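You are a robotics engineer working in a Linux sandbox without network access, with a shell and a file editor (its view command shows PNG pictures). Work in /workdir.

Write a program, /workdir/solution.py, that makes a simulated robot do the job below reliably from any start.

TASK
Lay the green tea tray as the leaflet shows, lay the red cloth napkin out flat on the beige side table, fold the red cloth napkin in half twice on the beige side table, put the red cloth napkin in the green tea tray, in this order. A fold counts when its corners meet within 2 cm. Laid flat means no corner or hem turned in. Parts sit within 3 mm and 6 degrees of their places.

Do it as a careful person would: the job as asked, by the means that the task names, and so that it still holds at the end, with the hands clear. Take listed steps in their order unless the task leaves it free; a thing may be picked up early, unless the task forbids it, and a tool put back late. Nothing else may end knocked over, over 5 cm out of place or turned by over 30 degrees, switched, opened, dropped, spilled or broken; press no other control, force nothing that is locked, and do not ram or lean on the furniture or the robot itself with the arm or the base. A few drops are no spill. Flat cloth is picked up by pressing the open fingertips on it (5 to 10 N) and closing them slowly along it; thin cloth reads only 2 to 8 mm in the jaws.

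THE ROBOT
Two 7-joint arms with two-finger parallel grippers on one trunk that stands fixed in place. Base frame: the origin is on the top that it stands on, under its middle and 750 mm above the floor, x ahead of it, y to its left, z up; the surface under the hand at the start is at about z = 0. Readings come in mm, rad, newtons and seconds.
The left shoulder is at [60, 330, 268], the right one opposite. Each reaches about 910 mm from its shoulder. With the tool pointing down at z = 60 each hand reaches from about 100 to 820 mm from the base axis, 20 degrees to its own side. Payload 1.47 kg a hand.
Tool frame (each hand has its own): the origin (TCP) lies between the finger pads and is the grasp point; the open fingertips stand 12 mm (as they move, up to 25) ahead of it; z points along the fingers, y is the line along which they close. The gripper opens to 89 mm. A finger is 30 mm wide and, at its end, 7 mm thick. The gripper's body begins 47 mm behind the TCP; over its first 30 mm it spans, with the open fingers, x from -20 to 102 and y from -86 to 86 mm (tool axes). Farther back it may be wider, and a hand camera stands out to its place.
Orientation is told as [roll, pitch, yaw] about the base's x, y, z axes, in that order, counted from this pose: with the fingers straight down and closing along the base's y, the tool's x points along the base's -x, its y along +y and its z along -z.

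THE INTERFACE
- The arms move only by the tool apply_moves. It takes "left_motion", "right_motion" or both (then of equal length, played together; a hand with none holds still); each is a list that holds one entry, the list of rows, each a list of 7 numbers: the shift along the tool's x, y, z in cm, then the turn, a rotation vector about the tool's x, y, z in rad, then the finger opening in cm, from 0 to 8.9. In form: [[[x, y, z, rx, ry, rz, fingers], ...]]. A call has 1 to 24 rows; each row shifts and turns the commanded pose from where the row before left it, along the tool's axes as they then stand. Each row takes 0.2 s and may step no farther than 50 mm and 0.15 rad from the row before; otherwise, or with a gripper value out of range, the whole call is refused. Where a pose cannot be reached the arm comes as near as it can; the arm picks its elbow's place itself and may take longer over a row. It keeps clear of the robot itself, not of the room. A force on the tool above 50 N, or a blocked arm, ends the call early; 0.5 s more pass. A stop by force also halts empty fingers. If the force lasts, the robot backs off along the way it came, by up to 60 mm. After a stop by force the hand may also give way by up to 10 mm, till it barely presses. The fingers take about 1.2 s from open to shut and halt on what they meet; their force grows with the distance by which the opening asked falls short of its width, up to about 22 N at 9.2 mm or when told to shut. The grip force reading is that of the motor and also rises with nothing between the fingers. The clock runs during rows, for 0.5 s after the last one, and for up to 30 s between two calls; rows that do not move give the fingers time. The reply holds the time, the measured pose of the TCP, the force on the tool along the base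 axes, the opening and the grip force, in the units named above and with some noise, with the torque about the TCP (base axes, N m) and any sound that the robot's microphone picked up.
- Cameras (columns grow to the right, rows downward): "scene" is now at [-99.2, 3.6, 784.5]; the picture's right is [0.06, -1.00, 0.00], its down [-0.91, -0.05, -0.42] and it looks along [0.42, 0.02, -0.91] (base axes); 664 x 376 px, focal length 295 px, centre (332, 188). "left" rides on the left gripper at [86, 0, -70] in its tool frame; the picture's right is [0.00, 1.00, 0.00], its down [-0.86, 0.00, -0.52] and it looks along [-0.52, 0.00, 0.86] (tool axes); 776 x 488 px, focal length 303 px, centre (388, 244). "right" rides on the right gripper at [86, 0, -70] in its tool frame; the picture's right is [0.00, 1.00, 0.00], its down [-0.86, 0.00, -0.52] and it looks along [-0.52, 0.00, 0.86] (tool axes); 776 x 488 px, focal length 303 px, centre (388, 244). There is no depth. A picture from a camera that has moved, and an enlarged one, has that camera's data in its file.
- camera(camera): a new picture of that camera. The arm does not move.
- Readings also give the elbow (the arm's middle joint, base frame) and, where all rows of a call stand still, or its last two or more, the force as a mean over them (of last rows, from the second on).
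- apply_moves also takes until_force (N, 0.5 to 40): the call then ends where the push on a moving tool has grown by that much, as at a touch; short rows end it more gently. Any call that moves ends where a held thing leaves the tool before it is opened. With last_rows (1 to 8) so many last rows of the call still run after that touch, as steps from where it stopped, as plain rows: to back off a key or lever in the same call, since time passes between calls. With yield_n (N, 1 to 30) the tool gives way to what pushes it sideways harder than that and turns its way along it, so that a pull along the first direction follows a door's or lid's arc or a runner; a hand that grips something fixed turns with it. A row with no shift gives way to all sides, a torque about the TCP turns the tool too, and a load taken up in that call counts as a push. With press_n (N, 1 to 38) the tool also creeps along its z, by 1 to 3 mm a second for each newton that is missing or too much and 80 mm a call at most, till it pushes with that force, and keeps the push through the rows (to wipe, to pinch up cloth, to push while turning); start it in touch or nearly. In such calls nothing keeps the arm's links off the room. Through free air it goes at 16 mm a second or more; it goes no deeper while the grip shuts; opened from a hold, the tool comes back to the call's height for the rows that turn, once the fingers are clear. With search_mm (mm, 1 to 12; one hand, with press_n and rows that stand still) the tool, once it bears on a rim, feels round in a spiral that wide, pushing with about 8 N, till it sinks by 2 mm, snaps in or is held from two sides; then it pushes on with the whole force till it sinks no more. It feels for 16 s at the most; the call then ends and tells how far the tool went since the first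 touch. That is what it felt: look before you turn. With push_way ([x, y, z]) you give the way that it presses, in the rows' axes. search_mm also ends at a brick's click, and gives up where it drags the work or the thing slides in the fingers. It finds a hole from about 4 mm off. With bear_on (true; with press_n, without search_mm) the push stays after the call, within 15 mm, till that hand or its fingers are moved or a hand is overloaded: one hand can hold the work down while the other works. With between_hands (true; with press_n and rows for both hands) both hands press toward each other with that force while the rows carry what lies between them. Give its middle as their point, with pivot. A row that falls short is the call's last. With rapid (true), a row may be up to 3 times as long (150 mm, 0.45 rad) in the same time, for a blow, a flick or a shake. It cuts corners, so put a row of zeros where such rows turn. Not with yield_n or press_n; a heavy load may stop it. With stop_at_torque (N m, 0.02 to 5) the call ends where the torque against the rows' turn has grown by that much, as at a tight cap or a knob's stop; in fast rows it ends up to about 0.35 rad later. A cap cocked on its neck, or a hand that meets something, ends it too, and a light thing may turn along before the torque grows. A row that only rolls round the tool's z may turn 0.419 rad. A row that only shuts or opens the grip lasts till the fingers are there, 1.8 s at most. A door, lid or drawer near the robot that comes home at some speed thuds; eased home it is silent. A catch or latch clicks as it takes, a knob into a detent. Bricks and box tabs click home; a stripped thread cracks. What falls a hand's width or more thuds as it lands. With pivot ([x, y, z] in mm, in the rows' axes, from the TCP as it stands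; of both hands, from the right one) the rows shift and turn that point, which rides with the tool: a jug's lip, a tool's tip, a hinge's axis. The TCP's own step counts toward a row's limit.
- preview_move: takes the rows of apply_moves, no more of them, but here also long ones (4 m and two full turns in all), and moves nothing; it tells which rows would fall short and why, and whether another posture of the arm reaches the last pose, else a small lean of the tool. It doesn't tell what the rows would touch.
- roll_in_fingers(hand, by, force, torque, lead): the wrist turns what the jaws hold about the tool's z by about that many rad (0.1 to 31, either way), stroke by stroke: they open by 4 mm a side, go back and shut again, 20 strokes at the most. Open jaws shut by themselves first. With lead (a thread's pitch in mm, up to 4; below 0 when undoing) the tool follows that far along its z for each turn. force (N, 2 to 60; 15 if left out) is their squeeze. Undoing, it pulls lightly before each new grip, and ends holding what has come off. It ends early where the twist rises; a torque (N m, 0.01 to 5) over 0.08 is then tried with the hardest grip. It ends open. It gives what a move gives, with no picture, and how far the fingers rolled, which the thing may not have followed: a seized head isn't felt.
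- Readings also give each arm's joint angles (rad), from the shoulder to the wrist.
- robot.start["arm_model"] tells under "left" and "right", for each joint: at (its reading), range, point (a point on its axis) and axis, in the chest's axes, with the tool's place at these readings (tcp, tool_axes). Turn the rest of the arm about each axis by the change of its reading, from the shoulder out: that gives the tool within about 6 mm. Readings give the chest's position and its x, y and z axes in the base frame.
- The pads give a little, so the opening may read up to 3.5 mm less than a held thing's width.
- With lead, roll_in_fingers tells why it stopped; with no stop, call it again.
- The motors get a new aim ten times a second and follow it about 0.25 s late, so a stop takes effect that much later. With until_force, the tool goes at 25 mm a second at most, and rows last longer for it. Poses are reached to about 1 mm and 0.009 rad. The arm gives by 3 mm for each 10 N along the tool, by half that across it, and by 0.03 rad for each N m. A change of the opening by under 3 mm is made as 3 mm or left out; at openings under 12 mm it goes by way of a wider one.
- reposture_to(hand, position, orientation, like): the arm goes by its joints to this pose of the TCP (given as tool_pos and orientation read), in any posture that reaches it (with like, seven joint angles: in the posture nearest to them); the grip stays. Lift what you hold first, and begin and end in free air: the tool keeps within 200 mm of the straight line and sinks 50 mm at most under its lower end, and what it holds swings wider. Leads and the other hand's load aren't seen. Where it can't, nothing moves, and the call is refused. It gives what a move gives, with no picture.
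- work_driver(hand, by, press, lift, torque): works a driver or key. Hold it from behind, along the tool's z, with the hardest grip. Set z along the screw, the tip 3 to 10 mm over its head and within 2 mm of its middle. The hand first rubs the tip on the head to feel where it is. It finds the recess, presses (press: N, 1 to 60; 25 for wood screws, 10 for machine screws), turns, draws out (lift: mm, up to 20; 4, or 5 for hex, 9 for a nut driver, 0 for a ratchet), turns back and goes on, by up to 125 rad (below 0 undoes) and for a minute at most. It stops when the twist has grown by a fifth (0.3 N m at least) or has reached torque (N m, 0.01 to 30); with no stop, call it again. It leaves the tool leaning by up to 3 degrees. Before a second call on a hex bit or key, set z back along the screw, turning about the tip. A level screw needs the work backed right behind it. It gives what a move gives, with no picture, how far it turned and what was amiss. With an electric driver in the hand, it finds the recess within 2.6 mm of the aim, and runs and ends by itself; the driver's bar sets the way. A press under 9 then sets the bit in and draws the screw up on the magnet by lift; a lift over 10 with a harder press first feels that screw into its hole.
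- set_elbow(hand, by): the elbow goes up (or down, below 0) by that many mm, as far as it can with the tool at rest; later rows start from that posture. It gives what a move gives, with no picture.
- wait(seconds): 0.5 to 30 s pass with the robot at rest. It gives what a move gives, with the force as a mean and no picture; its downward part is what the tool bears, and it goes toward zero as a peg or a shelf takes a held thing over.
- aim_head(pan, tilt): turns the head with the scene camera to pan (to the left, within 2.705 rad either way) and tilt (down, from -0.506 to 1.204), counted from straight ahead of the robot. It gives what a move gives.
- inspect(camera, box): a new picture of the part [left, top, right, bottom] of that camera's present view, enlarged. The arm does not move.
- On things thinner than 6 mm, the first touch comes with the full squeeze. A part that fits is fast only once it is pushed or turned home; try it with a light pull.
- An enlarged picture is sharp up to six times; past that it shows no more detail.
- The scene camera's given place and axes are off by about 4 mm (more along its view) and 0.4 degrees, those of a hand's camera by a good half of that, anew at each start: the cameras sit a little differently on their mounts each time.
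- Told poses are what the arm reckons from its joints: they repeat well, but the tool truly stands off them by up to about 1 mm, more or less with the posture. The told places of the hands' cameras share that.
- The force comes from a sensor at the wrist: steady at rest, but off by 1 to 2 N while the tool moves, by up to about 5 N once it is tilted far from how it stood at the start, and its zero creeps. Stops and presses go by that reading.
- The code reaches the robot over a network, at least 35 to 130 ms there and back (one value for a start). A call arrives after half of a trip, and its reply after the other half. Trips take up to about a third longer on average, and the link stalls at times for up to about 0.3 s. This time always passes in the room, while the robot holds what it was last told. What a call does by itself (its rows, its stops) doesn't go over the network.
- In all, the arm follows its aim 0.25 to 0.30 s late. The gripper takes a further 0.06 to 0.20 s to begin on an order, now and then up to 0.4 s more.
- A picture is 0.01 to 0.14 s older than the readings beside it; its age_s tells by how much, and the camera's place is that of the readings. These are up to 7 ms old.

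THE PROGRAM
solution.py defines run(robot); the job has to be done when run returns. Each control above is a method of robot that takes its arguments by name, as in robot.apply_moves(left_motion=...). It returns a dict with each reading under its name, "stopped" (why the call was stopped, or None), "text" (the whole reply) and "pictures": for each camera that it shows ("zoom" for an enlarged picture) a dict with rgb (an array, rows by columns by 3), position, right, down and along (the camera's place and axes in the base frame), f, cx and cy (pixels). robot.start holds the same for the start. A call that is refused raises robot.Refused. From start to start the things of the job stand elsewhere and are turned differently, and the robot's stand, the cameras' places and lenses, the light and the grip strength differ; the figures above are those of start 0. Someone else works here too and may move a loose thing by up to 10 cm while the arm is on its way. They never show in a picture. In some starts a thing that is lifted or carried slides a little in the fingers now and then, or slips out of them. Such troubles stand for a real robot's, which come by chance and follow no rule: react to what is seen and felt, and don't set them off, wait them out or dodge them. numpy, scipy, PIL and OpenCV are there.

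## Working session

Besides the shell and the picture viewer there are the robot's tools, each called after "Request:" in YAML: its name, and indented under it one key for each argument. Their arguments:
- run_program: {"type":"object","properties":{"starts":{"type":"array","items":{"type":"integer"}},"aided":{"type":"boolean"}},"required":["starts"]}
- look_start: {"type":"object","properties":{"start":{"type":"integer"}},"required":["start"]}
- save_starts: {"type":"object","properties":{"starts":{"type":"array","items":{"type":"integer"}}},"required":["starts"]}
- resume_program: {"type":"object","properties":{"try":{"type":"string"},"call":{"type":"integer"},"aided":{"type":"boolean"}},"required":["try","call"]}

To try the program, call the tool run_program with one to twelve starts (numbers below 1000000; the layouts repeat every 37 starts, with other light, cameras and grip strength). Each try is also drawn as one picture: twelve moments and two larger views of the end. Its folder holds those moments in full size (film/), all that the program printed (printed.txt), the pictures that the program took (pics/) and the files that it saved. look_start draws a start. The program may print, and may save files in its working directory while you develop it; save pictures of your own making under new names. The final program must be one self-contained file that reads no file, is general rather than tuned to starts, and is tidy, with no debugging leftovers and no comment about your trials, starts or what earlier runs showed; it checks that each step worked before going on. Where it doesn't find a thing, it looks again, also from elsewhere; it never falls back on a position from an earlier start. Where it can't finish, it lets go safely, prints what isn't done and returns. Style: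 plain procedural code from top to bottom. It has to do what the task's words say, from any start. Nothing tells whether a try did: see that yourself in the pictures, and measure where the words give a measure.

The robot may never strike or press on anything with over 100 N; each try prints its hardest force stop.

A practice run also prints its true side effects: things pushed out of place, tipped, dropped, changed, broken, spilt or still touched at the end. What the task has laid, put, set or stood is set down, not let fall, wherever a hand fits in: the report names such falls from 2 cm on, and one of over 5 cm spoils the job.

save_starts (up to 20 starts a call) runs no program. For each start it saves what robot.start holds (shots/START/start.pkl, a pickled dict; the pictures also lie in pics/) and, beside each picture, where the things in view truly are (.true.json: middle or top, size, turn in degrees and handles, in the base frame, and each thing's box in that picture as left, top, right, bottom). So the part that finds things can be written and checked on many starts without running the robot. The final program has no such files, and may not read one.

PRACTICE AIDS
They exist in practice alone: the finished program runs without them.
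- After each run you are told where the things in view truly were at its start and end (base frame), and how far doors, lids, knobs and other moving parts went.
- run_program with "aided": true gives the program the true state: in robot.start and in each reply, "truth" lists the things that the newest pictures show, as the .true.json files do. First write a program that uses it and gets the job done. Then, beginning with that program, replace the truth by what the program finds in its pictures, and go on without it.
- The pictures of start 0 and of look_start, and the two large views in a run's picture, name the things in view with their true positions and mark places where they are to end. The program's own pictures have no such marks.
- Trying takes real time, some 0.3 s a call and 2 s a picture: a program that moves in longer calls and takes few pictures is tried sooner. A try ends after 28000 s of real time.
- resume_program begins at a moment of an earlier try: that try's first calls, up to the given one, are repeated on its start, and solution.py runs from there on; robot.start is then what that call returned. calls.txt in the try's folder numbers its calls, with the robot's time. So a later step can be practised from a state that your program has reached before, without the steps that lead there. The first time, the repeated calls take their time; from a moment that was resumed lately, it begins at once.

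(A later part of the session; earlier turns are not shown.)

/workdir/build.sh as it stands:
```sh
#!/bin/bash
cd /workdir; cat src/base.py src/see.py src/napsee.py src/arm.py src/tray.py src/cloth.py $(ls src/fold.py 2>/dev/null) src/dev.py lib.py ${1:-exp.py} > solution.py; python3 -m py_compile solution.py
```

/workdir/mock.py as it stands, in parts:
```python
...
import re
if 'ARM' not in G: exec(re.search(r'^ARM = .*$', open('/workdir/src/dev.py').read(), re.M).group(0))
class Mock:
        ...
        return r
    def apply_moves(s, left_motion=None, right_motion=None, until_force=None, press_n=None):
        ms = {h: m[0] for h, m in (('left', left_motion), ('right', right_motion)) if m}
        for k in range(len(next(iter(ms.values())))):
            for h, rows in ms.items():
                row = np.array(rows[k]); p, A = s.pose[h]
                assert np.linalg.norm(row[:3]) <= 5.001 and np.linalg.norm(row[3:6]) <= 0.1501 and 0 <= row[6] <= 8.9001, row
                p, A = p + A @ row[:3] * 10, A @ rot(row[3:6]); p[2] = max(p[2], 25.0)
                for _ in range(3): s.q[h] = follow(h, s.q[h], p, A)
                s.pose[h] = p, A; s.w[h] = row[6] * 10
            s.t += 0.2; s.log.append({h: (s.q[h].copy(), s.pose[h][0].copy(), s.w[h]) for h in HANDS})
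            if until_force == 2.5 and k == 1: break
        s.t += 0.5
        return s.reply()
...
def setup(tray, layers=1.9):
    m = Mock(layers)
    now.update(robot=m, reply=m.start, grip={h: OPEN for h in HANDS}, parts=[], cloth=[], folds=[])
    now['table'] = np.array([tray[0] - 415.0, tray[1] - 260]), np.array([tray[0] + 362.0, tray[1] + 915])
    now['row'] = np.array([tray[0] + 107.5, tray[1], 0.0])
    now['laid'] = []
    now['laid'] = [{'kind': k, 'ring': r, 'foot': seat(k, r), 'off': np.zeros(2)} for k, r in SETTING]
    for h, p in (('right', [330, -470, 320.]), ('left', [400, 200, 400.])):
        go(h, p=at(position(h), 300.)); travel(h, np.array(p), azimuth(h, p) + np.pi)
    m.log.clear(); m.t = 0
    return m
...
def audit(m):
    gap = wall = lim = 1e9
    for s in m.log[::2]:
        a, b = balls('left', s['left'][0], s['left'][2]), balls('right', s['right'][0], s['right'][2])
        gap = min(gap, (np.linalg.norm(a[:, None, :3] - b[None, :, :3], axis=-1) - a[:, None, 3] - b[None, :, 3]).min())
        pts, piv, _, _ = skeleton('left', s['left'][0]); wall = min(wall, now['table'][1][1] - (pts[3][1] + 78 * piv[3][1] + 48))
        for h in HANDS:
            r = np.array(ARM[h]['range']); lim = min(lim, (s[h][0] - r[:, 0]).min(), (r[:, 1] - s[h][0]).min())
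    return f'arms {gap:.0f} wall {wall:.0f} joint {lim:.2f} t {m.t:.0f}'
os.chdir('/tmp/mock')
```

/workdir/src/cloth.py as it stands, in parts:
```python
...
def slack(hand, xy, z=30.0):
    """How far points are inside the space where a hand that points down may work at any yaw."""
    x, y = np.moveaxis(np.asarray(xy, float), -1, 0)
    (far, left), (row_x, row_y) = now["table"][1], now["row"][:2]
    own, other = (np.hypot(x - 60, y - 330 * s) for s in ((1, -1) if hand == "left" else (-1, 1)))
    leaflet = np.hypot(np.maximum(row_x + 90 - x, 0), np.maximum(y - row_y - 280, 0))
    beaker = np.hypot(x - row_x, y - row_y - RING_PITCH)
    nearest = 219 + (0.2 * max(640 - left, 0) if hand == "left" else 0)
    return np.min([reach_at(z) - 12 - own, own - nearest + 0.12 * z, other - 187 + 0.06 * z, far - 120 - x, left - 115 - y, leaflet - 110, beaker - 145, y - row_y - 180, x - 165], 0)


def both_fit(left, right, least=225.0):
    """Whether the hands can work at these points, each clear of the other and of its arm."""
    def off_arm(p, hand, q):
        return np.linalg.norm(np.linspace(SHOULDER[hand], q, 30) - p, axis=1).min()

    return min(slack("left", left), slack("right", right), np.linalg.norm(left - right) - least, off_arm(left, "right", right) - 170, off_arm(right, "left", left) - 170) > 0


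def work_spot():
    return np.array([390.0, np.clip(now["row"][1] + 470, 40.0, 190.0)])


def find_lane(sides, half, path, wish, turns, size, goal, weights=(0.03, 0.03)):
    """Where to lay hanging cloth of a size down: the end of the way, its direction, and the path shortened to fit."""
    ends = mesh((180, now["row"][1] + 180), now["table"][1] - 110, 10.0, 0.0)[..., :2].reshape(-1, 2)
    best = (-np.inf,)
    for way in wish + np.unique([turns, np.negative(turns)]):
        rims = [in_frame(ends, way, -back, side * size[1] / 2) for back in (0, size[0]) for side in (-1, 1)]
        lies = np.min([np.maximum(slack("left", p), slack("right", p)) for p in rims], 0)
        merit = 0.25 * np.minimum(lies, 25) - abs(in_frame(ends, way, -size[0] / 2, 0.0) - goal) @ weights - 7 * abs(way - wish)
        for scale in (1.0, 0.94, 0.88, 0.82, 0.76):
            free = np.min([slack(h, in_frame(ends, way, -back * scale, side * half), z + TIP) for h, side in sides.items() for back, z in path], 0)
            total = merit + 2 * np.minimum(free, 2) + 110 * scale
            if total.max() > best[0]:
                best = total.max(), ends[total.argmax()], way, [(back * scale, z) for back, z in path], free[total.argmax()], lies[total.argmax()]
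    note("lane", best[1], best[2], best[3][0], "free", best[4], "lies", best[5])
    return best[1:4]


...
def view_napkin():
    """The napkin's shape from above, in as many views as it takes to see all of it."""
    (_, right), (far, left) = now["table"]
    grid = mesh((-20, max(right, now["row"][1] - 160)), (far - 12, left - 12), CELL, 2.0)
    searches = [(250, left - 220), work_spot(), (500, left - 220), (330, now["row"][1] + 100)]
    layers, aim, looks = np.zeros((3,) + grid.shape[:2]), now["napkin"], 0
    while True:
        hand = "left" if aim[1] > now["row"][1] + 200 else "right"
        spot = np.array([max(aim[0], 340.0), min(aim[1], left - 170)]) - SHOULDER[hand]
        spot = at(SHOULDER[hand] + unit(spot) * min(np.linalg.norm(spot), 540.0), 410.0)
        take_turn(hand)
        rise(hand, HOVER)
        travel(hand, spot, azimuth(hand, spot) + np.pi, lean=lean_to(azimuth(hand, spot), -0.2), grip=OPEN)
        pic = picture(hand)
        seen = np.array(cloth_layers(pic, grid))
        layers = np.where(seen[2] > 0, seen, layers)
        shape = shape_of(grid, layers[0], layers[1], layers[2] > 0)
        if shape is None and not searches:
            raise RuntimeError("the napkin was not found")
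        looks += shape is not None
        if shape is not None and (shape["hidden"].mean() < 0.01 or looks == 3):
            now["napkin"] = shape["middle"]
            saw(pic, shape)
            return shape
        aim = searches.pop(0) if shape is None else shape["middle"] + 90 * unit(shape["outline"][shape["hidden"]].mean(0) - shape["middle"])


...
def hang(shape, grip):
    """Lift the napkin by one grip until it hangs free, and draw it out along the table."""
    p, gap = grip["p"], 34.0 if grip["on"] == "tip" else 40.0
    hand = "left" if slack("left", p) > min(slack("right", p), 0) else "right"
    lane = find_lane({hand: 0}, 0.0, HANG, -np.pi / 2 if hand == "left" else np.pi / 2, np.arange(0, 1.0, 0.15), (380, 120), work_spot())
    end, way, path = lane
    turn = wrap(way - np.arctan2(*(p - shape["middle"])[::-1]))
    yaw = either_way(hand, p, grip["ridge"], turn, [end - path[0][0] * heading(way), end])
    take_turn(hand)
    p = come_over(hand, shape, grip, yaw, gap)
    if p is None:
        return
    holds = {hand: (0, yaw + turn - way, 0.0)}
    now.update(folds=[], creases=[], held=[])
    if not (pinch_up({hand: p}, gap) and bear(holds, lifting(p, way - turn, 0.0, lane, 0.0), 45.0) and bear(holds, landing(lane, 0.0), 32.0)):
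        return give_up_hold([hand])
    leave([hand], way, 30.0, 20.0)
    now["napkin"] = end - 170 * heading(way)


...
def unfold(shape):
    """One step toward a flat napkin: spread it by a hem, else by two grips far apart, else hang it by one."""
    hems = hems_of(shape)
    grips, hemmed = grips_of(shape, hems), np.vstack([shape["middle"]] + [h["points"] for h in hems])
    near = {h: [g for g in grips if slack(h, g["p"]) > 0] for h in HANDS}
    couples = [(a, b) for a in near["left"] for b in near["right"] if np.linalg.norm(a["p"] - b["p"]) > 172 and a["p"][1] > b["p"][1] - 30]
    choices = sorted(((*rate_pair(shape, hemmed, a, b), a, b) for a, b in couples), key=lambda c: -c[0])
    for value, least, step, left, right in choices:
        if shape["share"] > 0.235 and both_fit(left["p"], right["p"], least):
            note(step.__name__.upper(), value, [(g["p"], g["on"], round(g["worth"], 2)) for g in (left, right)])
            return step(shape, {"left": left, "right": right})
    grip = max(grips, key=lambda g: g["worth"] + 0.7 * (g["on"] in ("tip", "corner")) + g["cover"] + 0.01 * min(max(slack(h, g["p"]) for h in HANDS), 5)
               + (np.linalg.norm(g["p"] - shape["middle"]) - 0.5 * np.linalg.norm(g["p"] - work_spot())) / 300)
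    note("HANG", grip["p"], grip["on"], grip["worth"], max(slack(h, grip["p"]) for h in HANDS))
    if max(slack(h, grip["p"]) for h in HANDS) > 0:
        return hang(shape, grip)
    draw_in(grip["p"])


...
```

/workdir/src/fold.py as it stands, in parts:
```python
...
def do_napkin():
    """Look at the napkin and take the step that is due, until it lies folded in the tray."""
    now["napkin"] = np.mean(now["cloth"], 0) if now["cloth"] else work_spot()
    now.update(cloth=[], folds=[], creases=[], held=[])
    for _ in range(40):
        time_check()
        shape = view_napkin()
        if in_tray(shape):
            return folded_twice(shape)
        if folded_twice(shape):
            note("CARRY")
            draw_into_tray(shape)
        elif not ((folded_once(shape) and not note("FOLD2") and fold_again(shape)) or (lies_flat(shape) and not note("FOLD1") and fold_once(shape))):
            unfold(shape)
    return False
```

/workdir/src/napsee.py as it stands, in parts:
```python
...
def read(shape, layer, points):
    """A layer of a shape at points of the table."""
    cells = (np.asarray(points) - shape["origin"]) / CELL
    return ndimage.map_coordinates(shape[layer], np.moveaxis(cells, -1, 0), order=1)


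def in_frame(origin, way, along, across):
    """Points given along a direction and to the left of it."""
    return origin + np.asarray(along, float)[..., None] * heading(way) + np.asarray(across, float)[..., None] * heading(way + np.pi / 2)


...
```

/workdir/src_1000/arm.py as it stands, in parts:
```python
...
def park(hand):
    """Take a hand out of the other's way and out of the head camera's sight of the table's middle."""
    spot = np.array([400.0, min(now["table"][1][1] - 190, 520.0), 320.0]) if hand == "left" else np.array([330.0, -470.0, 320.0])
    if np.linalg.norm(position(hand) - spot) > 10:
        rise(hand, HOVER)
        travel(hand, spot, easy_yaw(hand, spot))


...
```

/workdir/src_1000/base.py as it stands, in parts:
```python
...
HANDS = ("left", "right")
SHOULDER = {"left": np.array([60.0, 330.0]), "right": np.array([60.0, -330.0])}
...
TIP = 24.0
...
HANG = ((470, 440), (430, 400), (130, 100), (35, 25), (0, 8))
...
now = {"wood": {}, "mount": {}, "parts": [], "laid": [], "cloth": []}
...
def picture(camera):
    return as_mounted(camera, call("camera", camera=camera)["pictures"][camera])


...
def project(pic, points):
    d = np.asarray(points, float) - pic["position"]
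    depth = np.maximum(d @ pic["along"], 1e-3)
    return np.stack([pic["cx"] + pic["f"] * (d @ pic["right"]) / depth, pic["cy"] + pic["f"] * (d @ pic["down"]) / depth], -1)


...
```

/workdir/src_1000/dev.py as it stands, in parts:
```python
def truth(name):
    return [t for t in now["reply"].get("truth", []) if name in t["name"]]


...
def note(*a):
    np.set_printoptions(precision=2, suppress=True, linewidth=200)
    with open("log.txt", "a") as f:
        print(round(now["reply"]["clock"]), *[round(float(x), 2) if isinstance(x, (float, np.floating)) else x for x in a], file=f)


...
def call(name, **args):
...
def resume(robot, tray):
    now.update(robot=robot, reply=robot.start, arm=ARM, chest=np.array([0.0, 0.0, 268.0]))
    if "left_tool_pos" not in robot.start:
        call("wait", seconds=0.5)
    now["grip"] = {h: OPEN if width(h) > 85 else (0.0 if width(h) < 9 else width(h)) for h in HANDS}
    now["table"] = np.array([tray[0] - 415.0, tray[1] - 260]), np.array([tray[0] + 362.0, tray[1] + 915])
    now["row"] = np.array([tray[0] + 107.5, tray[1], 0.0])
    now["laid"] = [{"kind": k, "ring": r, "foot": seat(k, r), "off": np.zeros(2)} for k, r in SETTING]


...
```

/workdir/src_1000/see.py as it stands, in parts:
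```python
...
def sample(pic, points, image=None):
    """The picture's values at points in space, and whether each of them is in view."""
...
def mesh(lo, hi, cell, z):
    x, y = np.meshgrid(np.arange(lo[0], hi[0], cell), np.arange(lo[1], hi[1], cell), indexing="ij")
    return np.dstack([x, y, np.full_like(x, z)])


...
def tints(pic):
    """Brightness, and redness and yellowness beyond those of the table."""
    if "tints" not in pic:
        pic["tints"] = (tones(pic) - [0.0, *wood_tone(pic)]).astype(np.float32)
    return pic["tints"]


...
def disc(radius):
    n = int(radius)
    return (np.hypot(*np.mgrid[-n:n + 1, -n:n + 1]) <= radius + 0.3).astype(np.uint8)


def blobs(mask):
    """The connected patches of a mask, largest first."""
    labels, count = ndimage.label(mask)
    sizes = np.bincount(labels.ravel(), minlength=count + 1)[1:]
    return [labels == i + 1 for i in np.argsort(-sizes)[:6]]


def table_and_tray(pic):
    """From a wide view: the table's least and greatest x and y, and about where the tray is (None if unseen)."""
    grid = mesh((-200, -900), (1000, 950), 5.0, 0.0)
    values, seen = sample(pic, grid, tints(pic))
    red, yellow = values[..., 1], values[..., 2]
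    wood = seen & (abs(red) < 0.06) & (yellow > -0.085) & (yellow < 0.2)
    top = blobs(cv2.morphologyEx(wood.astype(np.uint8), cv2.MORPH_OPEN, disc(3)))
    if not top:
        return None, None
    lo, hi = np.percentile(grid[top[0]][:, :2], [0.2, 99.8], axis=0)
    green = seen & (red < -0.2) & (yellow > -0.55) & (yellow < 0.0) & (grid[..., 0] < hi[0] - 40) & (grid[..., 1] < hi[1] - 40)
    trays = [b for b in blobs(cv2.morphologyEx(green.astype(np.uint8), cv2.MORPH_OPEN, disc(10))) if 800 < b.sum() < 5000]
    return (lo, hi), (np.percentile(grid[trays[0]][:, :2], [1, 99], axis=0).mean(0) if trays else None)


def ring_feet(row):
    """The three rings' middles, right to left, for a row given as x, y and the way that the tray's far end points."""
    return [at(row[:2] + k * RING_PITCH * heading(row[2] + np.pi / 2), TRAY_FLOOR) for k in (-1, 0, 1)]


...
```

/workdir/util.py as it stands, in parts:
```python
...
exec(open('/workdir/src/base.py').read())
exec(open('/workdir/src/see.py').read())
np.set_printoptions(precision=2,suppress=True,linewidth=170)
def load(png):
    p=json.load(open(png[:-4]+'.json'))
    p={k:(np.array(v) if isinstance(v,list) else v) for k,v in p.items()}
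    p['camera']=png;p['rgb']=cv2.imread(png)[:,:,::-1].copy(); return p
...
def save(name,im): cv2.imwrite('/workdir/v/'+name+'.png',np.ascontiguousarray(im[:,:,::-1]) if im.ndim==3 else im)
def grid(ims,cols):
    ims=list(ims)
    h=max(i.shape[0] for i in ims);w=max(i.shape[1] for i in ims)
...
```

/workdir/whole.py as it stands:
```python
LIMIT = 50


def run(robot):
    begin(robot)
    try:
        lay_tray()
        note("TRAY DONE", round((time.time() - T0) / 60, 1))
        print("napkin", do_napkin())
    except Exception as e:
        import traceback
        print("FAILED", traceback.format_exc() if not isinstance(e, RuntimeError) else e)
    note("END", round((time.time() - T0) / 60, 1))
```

```bash
cd /workdir; python3 - <<'E'
from util import *
import re
ims=[]
for d in sorted(glob.glob('runs/069_start*')):
    c=re.findall(r'calibrated \[.*?\] \[ *(\S+) +(\S+)',open(d+'/log.txt').read())[0]; x,y=float(c[0]),float(c[1])
    f=sorted(glob.glob(d+'/pics/*_scene.png'))[1]; p=load(f)
    Z,Y=np.meshgrid(np.arange(140,-60,-2.),np.arange(y+420,y-100,-2.),indexing='ij')
    P=np.dstack([x+66+0.72*Z*(Z>0)+Z*(Z<0),Y,Z*(Z>0)]); uv=project(p,P).astype('f')
    ims.append(np.vstack([cv2.resize(p['rgb'],(260,147)),cv2.remap(p['rgb'],uv[...,0],uv[...,1],1)]))
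save('a',cv2.resize(grid(ims,4),None,fx=1.5,fy=1.5))
E
```

```text
(no output)
```

View /workdir/v/a.png

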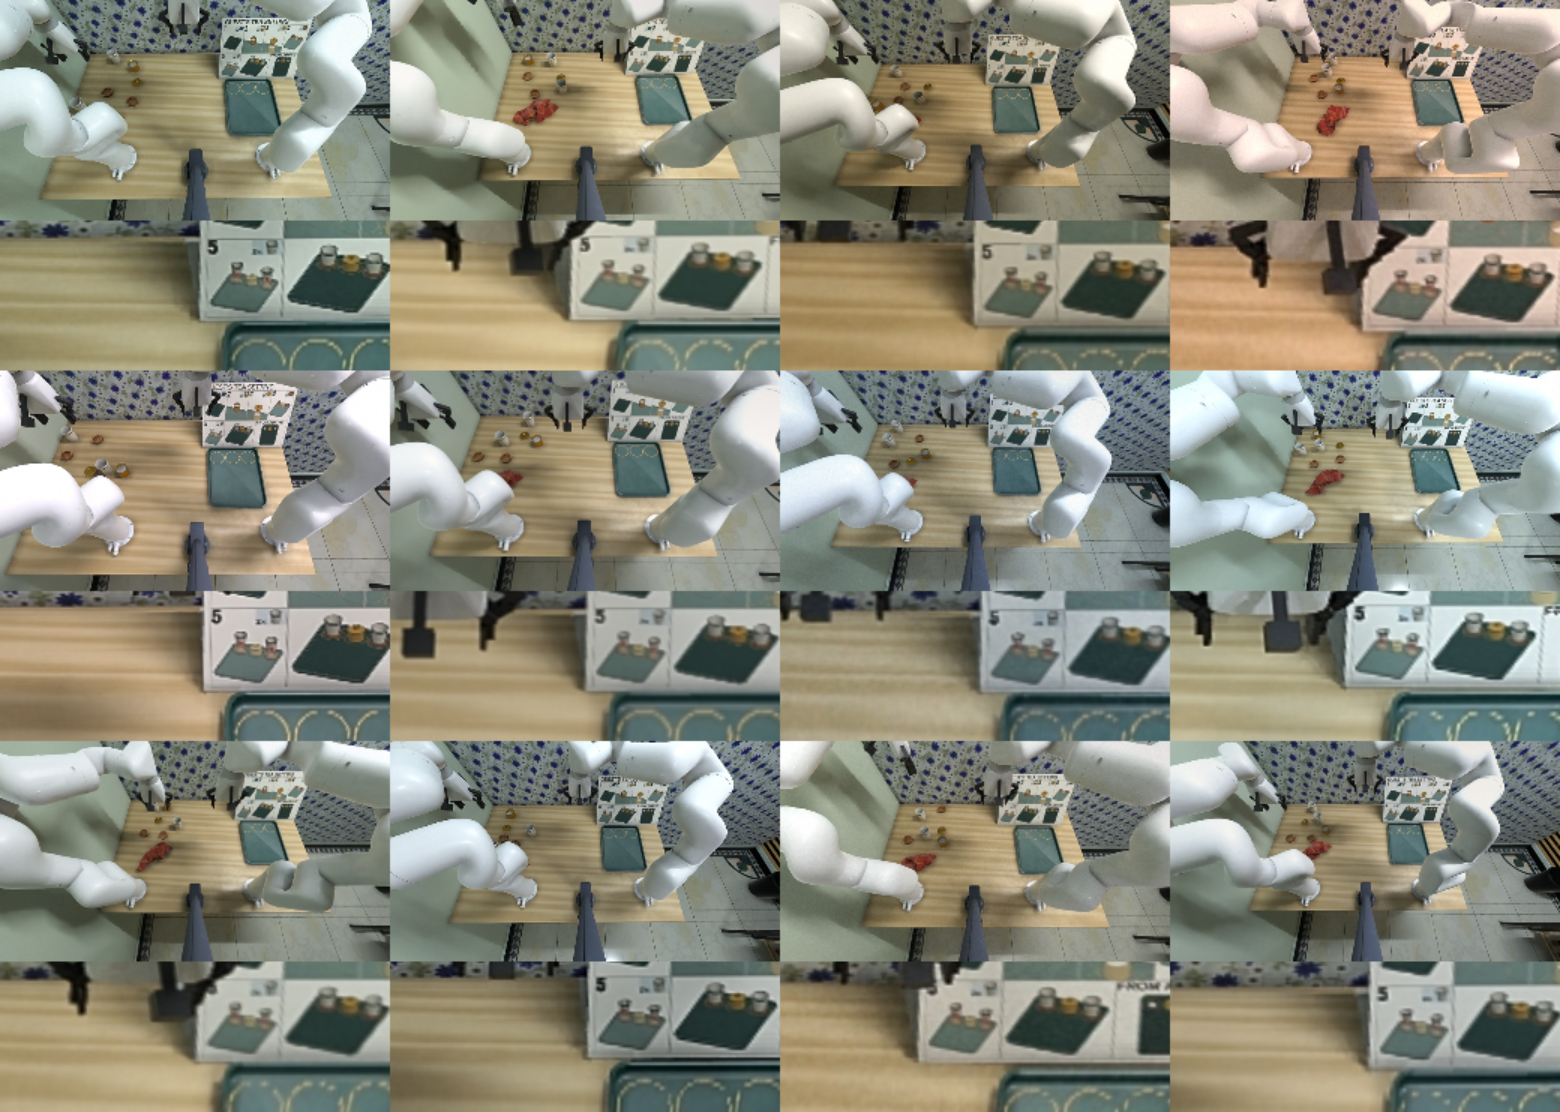

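```bash
cd /workdir; python3 - <<'E'
s=open('src/see.py').read()
s=s.replace('''def table_and_tray(pic):''','''def is_wood(values):
    return (abs(values[..., 1]) < 0.06) & (values[..., 2] > -0.085) & (values[..., 2] < 0.2)


def table_and_tray(pic):''')
s=s.replace('''    wood = seen & (abs(red) < 0.06) & (yellow > -0.085) & (yellow < 0.2)
    top = blobs(cv2.morphologyEx(wood.astype(np.uint8), cv2.MORPH_OPEN, disc(3)))''','''    top = blobs(cv2.morphologyEx((seen & is_wood(values)).astype(np.uint8), cv2.MORPH_OPEN, disc(3)))''')
s=s.replace('''def ring_feet(row):''','''def leaflet_corner(pic):
    """The left end of the foot of the leaflet, which stands behind the tray."""
    far, left = now["table"][1]
    grid = mesh((far - 165, left - 830), (far - 135, left - 560), 5.0, 15.0)
    covered = ~is_wood(sample(pic, grid, tints(pic))[0])
    return np.array([far - 165, max(grid[0, covered.mean(0) > 0.5, 1], default=left - 630) + 10])


def ring_feet(row):''')
open('src/see.py','w').write(s)
s=open('src/cloth.py').read()
s=s.replace('np.hypot(np.maximum(row_x + 90 - x, 0), np.maximum(y - row_y - 280, 0))','np.hypot(np.maximum(now["leaflet"][0] - x, 0), np.maximum(y - now["leaflet"][1], 0))')
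s=s.replace('''    hand = "left" if slack("left", p) > min(slack("right", p), 0) else "right"
    lane = find_lane({hand: 0}, 0.0, HANG, -np.pi / 2 if hand == "left" else np.pi / 2,''','''    hand = "left"
    lane = find_lane({hand: 0}, 0.0, HANG, -np.pi / 2,''')
s=s.replace('max(slack(h, g["p"]) for h in HANDS)','slack("left", g["p"])').replace('max(slack(h, grip["p"]) for h in HANDS)','slack("left", grip["p"])')
open('src/cloth.py','w').write(s)
s=open('src/fold.py').read()
s=s.replace('''    now.update(cloth=[], folds=[], creases=[], held=[])
''','''    for hand in HANDS[::-1]:
        park(hand)
    call("aim_head", pan=0.0, tilt=1.1)
    now.update(leaflet=leaflet_corner(picture("scene")), cloth=[], folds=[], creases=[], held=[])
    note("leaflet", now["leaflet"], now["leaflet"] - now["row"][:2], truth("leaflet"))
''')
open('src/fold.py','w').write(s)
s=open('mock.py').read()
s=s.replace("    now['laid'] = []\n","    now['laid'] = []; now['leaflet'] = np.array([tray[0] + 197., tray[1] + (185 if tray[1] > -300 else 280)])\n")
open('mock.py','w').write(s)
s=open('src/dev.py').read()
s=s.replace('''    now["row"] = np.array([tray[0] + 107.5, tray[1], 0.0])
''','''    now["row"] = np.array([tray[0] + 107.5, tray[1], 0.0])
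    now.update(leaflet=np.array([tray[0] + 197.0, tray[1] + (190 if tray[1] > -300 else 280)]), folds=[], creases=[], held=[])
''')
open('src/dev.py','w').write(s)
E
./build.sh whole.py; python3 - <<'E'
from util import *
import re
for d in sorted(glob.glob('runs/06[79]_start*')):
    c=re.findall(r'calibrated \[.*?\] \[ *(\S+) +(\S+)',open(d+'/log.txt').read())[0]; x,y=float(c[0]),float(c[1])
    now['wood']={}
    p=load(sorted(glob.glob(d+'/pics/*_scene.png'))[1]); t,_=table_and_tray(p); now['table']=t
    print(d,(t[1]-[x-107.5,y]).round(),(leaflet_corner(p)-[x-107.5,y]).round())
E
python3 t23.py | grep -e "-184" -e "-284"
```

```text
runs/067_start0 [372. 914.] [207. 169.]
runs/067_start1 [357. 915.] [192. 175.]
(322, -184) lane [540. 266.] -0.15 326 held [0] arms 44 wall 249 joint 0.54 t 37 | fold True arms 84 wall 232 joint 0.28 t 76
(322, -184) lane [270. 306.] 2.48 281 held [2, 0] arms 56 wall 269 joint 0.05 t 120 | fold True arms 86 wall 218 joint 0.29 t 156
(322, -184) lane [300. 346.] 2.36 281 held [1, -1, 0] arms 5 wall 197 joint 0.09 t 203 | fold True arms 86 wall 244 joint 0.30 t 243
(322, -184) lane [480. 276.] 0.66 326 held [-1, 1, 2, 0] arms 34 wall 186 joint 0.30 t 287 | fold False 
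(322, -184) lane [480. 276.] 0.66 303 held [-1, 1, -2, 0, 0] arms 53 wall 186 joint 0.28 t 333 | fold False 
(322, -184) lane [480. 276.] 0.66 303 held [-1, 1, -2, 0, 0, 0] arms 53 wall 184 joint -10.54 t 380 | fold False 
(372, -184) lane [580. 266.] -0.15 370 held [0] arms 44 wall 248 joint 0.57 t 37 | fold True arms 95 wall 242 joint 0.28 t 75
(372, -184) lane [290. 326.] 2.48 303 held [2, 0] arms 43 wall 263 joint 0.18 t 119 | fold True arms 97 wall 228 joint 0.29 t 155
(372, -184) lane [540. 146.] -0.66 326 held [0, 2, 0] arms -5 wall 248 joint 0.67 t 197 | fold True arms 89 wall 212 joint 0.29 t 233
(372, -184) lane [290. 326.] 2.48 303 held [1, -1, 1, 0] arms 54 wall 261 joint 0.09 t 279 | fold True arms 95 wall 245 joint 0.28 t 319
(372, -184) lane [540. 146.] -0.66 326 held [-1, 1, -1, 2, 0] arms 16 wall 272 joint 0.67 t 362 | fold True arms 97 wall 243 joint 0.29 t 398
(372, -184) lane [540. 146.] -0.66 326 held [-1, 1, -1, 2, 0, 0] arms 13 wall 265 joint 0.69 t 441 | fold True arms 97 wall 235 joint 0.29 t 477
(322, -284) lane [530. 266.] -0.15 326 held [0] arms 70 wall 149 joint 0.53 t 37 | fold True arms 100 wall 131 joint 0.29 t 75
(322, -284) lane [250. 256.] 2.36 326 held [2, 0] arms 54 wall 187 joint 0.02 t 120 | fold True arms 95 wall 151 joint 0.29 t 158
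(322, -284) lane [480.  46.] -0.78 326 held [-1, 1, 0] arms 37 wall 173 joint 0.34 t 206 | fold True arms 95 wall 146 joint 0.29 t 242
(322, -284) lane [480.  46.] -0.78 326 held [-1, 1, 0, 0] arms 24 wall 191 joint 0.60 t 286 | fold True arms 95 wall 116 joint 0.30 t 322
(322, -284) lane [480.  46.] -0.78 326 held [2, 0, -1, -1, 0] arms 28 wall 100 joint 0.42 t 371 | fold True arms 95 wall 128 joint 0.29 t 408
(322, -284) lane [480.  46.] -0.78 326 held [1, -1, -2, -2, -1, 0] arms -2 wall 72 joint 0.42 t 454 | fold True arms 95 wall 95 joint 0.29 t 491Traceback (most recent call last):
  File "<stdin>", line 4, in <module>
IndexError: list index out of range
Traceback (most recent call last):
  File "/workdir/t23.py", line 22, in <module>
    f='/workdir/runs/067_start7/0346_view.pkl'; sh=load_shape(f); m=setup((322,-434)); now.update(creases=[],held=[]); use(sh); G['note']=print; unfold(sh); print(audit(m))
                                                                                                                                                 ~~~~~~^^^^
  File "solution.py", line 1498, in unfold
    draw_in(grip["p"])
    ~~~~~~~^^^^^^^^^^^
  File "solution.py", line 1291, in draw_in
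    go(hand, p=position(hand) + at(120 * unit(heading(way) + unit(shift)), 0.0), step=12, options={"press_n": 4.0, **down})
    ~~^^^^^^^^^^^^^^^^^^^^^^^^^^^^^^^^^^^^^^^^^^^^^^^^^^^^^^^^^^^^^^^^^^^^^^^^^^^^^^^^^^^^^^^^^^^^^^^^^^^^^^^^^^^^^^^^^^^^^
  File "solution.py", line 192, in go
    return move({hand: [stop]}, step, **(options or {}))
  File "solution.py", line 183, in move
    reply = call("apply_moves", **{h + "_motion": [rows[h][i:i + 24]] for h in rows}, **options)
  File "solution.py", line 1735, in call
    r = _call(name, **args)
  File "solution.py", line 72, in call
    reply = getattr(now["robot"], name)(**args)
TypeError: Mock.apply_moves() got an unexpected keyword argument 'push_way'
```

```bash
cd /workdir; python3 - <<'E'
s=open('mock.py').read()
s=s.replace("until_force=None, press_n=None):","until_force=None, press_n=None, push_way=None):")
s=s.replace("""        gap = min(gap, (np.linalg.norm(a[:, None, :3] - b[None, :, :3], axis=-1) - a[:, None, 3] - b[None, :, 3]).min())
""","""        D = np.linalg.norm(a[:, None, :3] - b[None, :, :3], axis=-1) - a[:, None, 3] - b[None, :, 3]
        if D.min() < gap:
            i, j = np.unravel_index(D.argmin(), D.shape); gap = D.min(); where = f" L{s['left'][1].round()} R{s['right'][1].round()} {a[i].round()} {b[j].round()}"
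""").replace("t {m.t:.0f}'","t {m.t:.0f}' + (where if gap < 20 else '')")
open('mock.py','w').write(s)
E
python3 t23.py | grep " L\["; python3 - <<'E'
import os; os.chdir('/workdir')
exec(open('/workdir/util.py').read())
import re
for d in sorted(glob.glob('runs/06[79]_start*')):
    c=re.findall(r'calibrated \[.*?\] \[ *(\S+) +(\S+)',open(d+'/log.txt').read())
    if not c: continue
    x,y=float(c[0][0]),float(c[0][1])
    now['wood']={}
    p=load(sorted(glob.glob(d+'/pics/*_scene.png'))[1]); t,_=table_and_tray(p); now['table']=t
    print(d[5:],(t[1]-[x-107.5,y]).round(),(leaflet_corner(p)-[x-107.5,y]).round(),end='; ')
E
grep -n "def balls" -A14 kin2.py
```

```text
(322, -184) lane [300. 346.] 2.36 281 held [1, -1, 0] arms 5 wall 197 joint 0.09 t 203 L[356. 402.  25.] R[244. 290.  31.] [270. 391. 297.  48.] [244. 290. 293.  52.] | fold True arms 86 wall 244 joint 0.30 t 243
(372, -184) lane [540. 146.] -0.66 326 held [0, 2, 0] arms -5 wall 248 joint 0.67 t 197 L[345. 426. 332.] R[221. 265. 332.] [178. 350. 590.  48.] [221. 265. 594.  52.] | fold True arms 89 wall 212 joint 0.29 t 233
(372, -184) lane [540. 146.] -0.66 326 held [-1, 1, -1, 2, 0] arms 16 wall 272 joint 0.67 t 362 L[345. 426. 332.] R[221. 265. 332.] [196. 379. 587.  48.] [221. 265. 594.  52.] | fold True arms 97 wall 243 joint 0.29 t 398
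(372, -184) lane [540. 146.] -0.66 326 held [-1, 1, -1, 2, 0, 0] arms 13 wall 265 joint 0.69 t 441 L[348. 429. 332.] R[218. 262. 332.] [175. 367. 591.  48.] [218. 262. 594.  52.] | fold True arms 97 wall 235 joint 0.29 t 477
(322, -284) lane [480.  46.] -0.78 326 held [1, -1, -2, -2, -1, 0] arms -2 wall 72 joint 0.42 t 454 L[344. 362. 292.] R[268. 175. 292.] [335. 338. 433.  39.] [307. 271. 455.  39.] | fold True arms 95 wall 95 joint 0.29 t 491
067_start0 [372. 914.] [207. 169.]; 067_start1 [357. 915.] [192. 175.]; 067_start11 [363. 904.] [198. 169.]; 067_start12 [362. 925.] [197. 180.]; 067_start14 [383. 936.] [218. 221.]; 067_start3 [372. 924.] [207. 199.]; 067_start4 [358. 909.] [193. 169.]; 067_start6 [384. 925.] [219. 160.]; 067_start7 [368. 913.] [203. 163.]; 067_start8 [368. 919.] [203. 164.]; 067_start9 [382. 920.] [217. 165.]; 069_start0 [372. 914.] [208. 164.]; 069_start10 [378. 919.] [213. 194.]; 069_start11 [363. 904.] [198. 169.]; 069_start18 [358. 924.] [193. 179.]; 069_start23 [378. 910.] [213. 160.]; 069_start25 [378. 925.] [213. 170.]; 069_start27 [378. 914.] [213. 164.]; 069_start3 [372. 924.] [207. 199.]; 069_start30 [378. 925.] [213. 170.]; 069_start34 [373. 915.] [208. 165.]; 069_start36 [365. 924.] [200. 244.]; 069_start4 [358. 909.] [193. 169.]; 6:def balls(hand, angles, gap=40.0):
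7-    points, pivots, tcp, axes = skeleton(hand, angles)
8-    wrist = tcp - 262 * axes[:, 2]
9-    bend = points[5] - 270 * pivots[4] * np.sign((points[5] - points[3]) @ pivots[4])
10-    limbs = [(points[1], points[3], 55), (points[3], bend, 55), (bend, points[5], 48), (points[5], wrist, 52), (wrist, tcp - 170 * axes[:, 2], 42)]
11-    rows = [(*p, r) for a, b, r in limbs for p in np.linspace(a, b, int(np.linalg.norm(b - a) / 30) + 2)]
12-    parts = [(0, y, z, 39) for y in (-26, 0, 26) for z in (-105, -140)] + [(86, 0, -78, 26), (60, 0, -125, 16), (-50, 0, -125, 27)]
13-    parts += [(0, s * (gap / 2 + y), z, r) for s in (-1, 1) for y, z, r in ((22, -55, 22), (10, -25, 18), (0, 10, 16))]
14-    return np.array(rows + [(*(tcp + axes @ p[:3]), p[3]) for p in parts])
15-def lean_to(way, angle): return angle * np.array([-way[1], way[0]])
16-def ik(hand,tip,yaw,lean):
17-    side=1 if hand=='right' else -1
18-    az=azimuth(hand,tip); tw=twist(hand,tip,yaw)
19-    q=np.array([side*az,-0.2,0,1.7,0,1.6,side*(tw-np.pi)])
20-    _,_,p0,a0=skeleton(hand,q); A=tool(yaw,lean); p=np.array(tip)-24*A[:,2]
```

```bash
cd /workdir; python3 - <<'E'
import re
s=open('src/cloth.py').read()
i,j=s.index('def both_fit'),s.index('def work_spot')
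s=s[:i]+'''def off_arm(p, hand, q):
    """How far points p are from an arm that reaches from its shoulder to points q."""
    arm, to_p = q - SHOULDER[hand], p - SHOULDER[hand]
    along = np.clip((arm * to_p).sum(-1) / (arm * arm).sum(-1), 0, 1)
    return np.linalg.norm(to_p - along[..., None] * arm, axis=-1)


def both_fit(left, right, least=225.0):
    """Whether the hands can work at these points, each clear of the other and of its arm."""
    return min(slack("left", left), slack("right", right), np.linalg.norm(left - right) - least, off_arm(left, "right", right) - 165, off_arm(right, "left", left) - 165) > 0


'''+s[j:]
s=s.replace('''            free = np.min([slack(h, in_frame(ends, way, -back * scale, side * half), z + TIP) for h, side in sides.items() for back, z in path], 0)
''','''            free = np.full(len(ends), np.inf)
            for back, z in path:
                spots = {h: in_frame(ends, way, -back * scale, side * half) for h, side in sides.items()}
                clear = [off_arm(spots[a], b, spots[b]) - min(150, 1.75 * half) for a in spots for b in spots if a != b]
                free = np.min([free, *clear, *(slack(h, p, z + TIP) for h, p in spots.items())], 0)
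''')
open('src/cloth.py','w').write(s)
E
./build.sh whole.py; python3 t23.py | cut -c1-210 | grep -v "434)"
```

```text
(322, -184) lane [540. 266.] -0.15 326 held [0] arms 44 wall 249 joint 0.54 t 37 | fold True arms 84 wall 232 joint 0.28 t 76
(322, -184) lane [260. 296.] 2.48 281 held [2, 0] arms 58 wall 273 joint 0.05 t 120 | fold True arms 84 wall 216 joint 0.28 t 157
(322, -184) lane [210. 256.] 2.48 281 held [1, -1, 0] arms 14 wall 249 joint -0.04 t 202 L[435. 152. 306.] R[380.  19. 306.] [425. 128. 411.  39.] [390.  43. 411.  39.] | fold True arms 84 wall 232 joint 0.28 t
(322, -184) lane [480. 276.] 0.66 303 held [2, 0, 1, 0] arms 34 wall 228 joint 0.17 t 291 | fold False 
(322, -184) lane [480. 276.] 0.66 303 held [2, 0, 1, 0, 0] arms 53 wall 243 joint 0.28 t 338 | fold False 
(322, -184) lane [230. 266.] 2.48 281 held [0, -2, -1, -2, -2, 0] arms 27 wall 185 joint 0.05 t 383 | fold True arms 84 wall 228 joint 0.29 t 424
(372, -184) lane [580. 266.] -0.15 370 held [0] arms 44 wall 248 joint 0.57 t 37 | fold True arms 95 wall 242 joint 0.28 t 75
(372, -184) lane [260. 286.] 2.48 281 held [2, 0] arms 50 wall 273 joint 0.18 t 118 | fold True arms 95 wall 224 joint 0.28 t 155
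(372, -184) lane [260. 286.] 2.48 281 held [1, -1, 0] arms 69 wall 186 joint 0.03 t 201 | fold True arms 97 wall 237 joint 0.30 t 240
(372, -184) lane [260. 286.] 2.48 281 held [0, 2, -1, 0] arms 69 wall 219 joint 0.05 t 283 | fold True arms 97 wall 260 joint 0.29 t 324
(372, -184) lane [260. 286.] 2.48 281 held [-1, 1, 2, -1, 0] arms 69 wall 183 joint 0.03 t 368 | fold True arms 97 wall 234 joint 0.30 t 407
(372, -184) lane [260. 286.] 2.48 281 held [2, 0, 1, 2, -1, 0] arms 69 wall 215 joint 0.05 t 452 | fold True arms 97 wall 258 joint 0.29 t 491
(322, -284) lane [530. 266.] -0.15 326 held [0] arms 70 wall 149 joint 0.53 t 37 | fold True arms 100 wall 131 joint 0.29 t 75
(322, -284) lane [250. 256.] 2.36 326 held [2, 0] arms 54 wall 187 joint 0.02 t 120 | fold True arms 95 wall 151 joint 0.29 t 158
(322, -284) lane [480. 256.] 0.78 326 held [-1, 1, 0] arms 37 wall 164 joint 0.31 t 204 | fold True arms 30 wall 56 joint 0.06 t 245
(322, -284) lane [250. 256.] 2.36 326 held [1, -1, -2, 0] arms 67 wall 87 joint 0.08 t 291 | fold True arms 95 wall 137 joint 0.29 t 330
(322, -284) lane [480. 256.] 0.78 326 held [-1, 1, 0, -2, 0] arms 69 wall 111 joint 0.29 t 376 | fold True arms 30 wall 35 joint 0.07 t 416
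(322, -284) lane [480. 256.] 0.78 326 held [0, -2, 1, -1, 1, 0] arms 68 wall 77 joint 0.29 t 460 | fold True arms 35 wall 56 joint 0.06 t 502
(372, -334) lane [550. 206.] 0.45 370 held [0] arms 42 wall 93 joint 0.48 t 38 | fold True arms 53 wall 127 joint 0.31 t 77
(372, -334) lane [270. 246.] 2.36 370 held [-2, 0] arms 68 wall 46 joint 0.07 t 121 | fold True arms 93 wall 104 joint 0.32 t 158
(372, -334) lane [510.  -4.] -0.78 370 held [-1, 1, 0] arms 69 wall 64 joint 0.40 t 202 | fold True arms 93 wall 75 joint 0.32 t 238
(372, -334) lane [270. 246.] 2.36 370 held [1, -1, -2, 0] arms 69 wall 83 joint 0.26 t 281 | fold True arms 93 wall 104 joint 0.31 t 316
(372, -334) lane [510.  -4.] -0.78 370 held [-1, 1, 0, -2, 0] arms 65 wall 84 joint 0.60 t 358 | fold True arms 93 wall 97 joint 0.32 t 395
(372, -334) lane [270. 246.] 2.36 370 held [0, -2, 1, -1, 1, 0] arms 65 wall 124 joint 0.25 t 439 | fold True arms 93 wall 94 joint 0.32 t 479
HANG [264.03556428 255.64463638] tip -0.06034395 -30.03823635559595
elbow left 17.381999500005655 21.473136893561623 [400. 200. 400.] [-0.39348412 -0.44286707  0.55592595  1.89565462  0.22889611  1.62586984
 -0.23397081] [ 0.05872638 -0.36859543  0.23367448  1.90189885  0.08371865  1.59745874
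 -0.08559938]
arms 504 wall 34 joint 0.41 t 10
```

```bash
cd /workdir; sed -i 's/^LIMIT = 50/LIMIT = 42/' whole.py; ./build.sh whole.py
```

```text
(no output)
```

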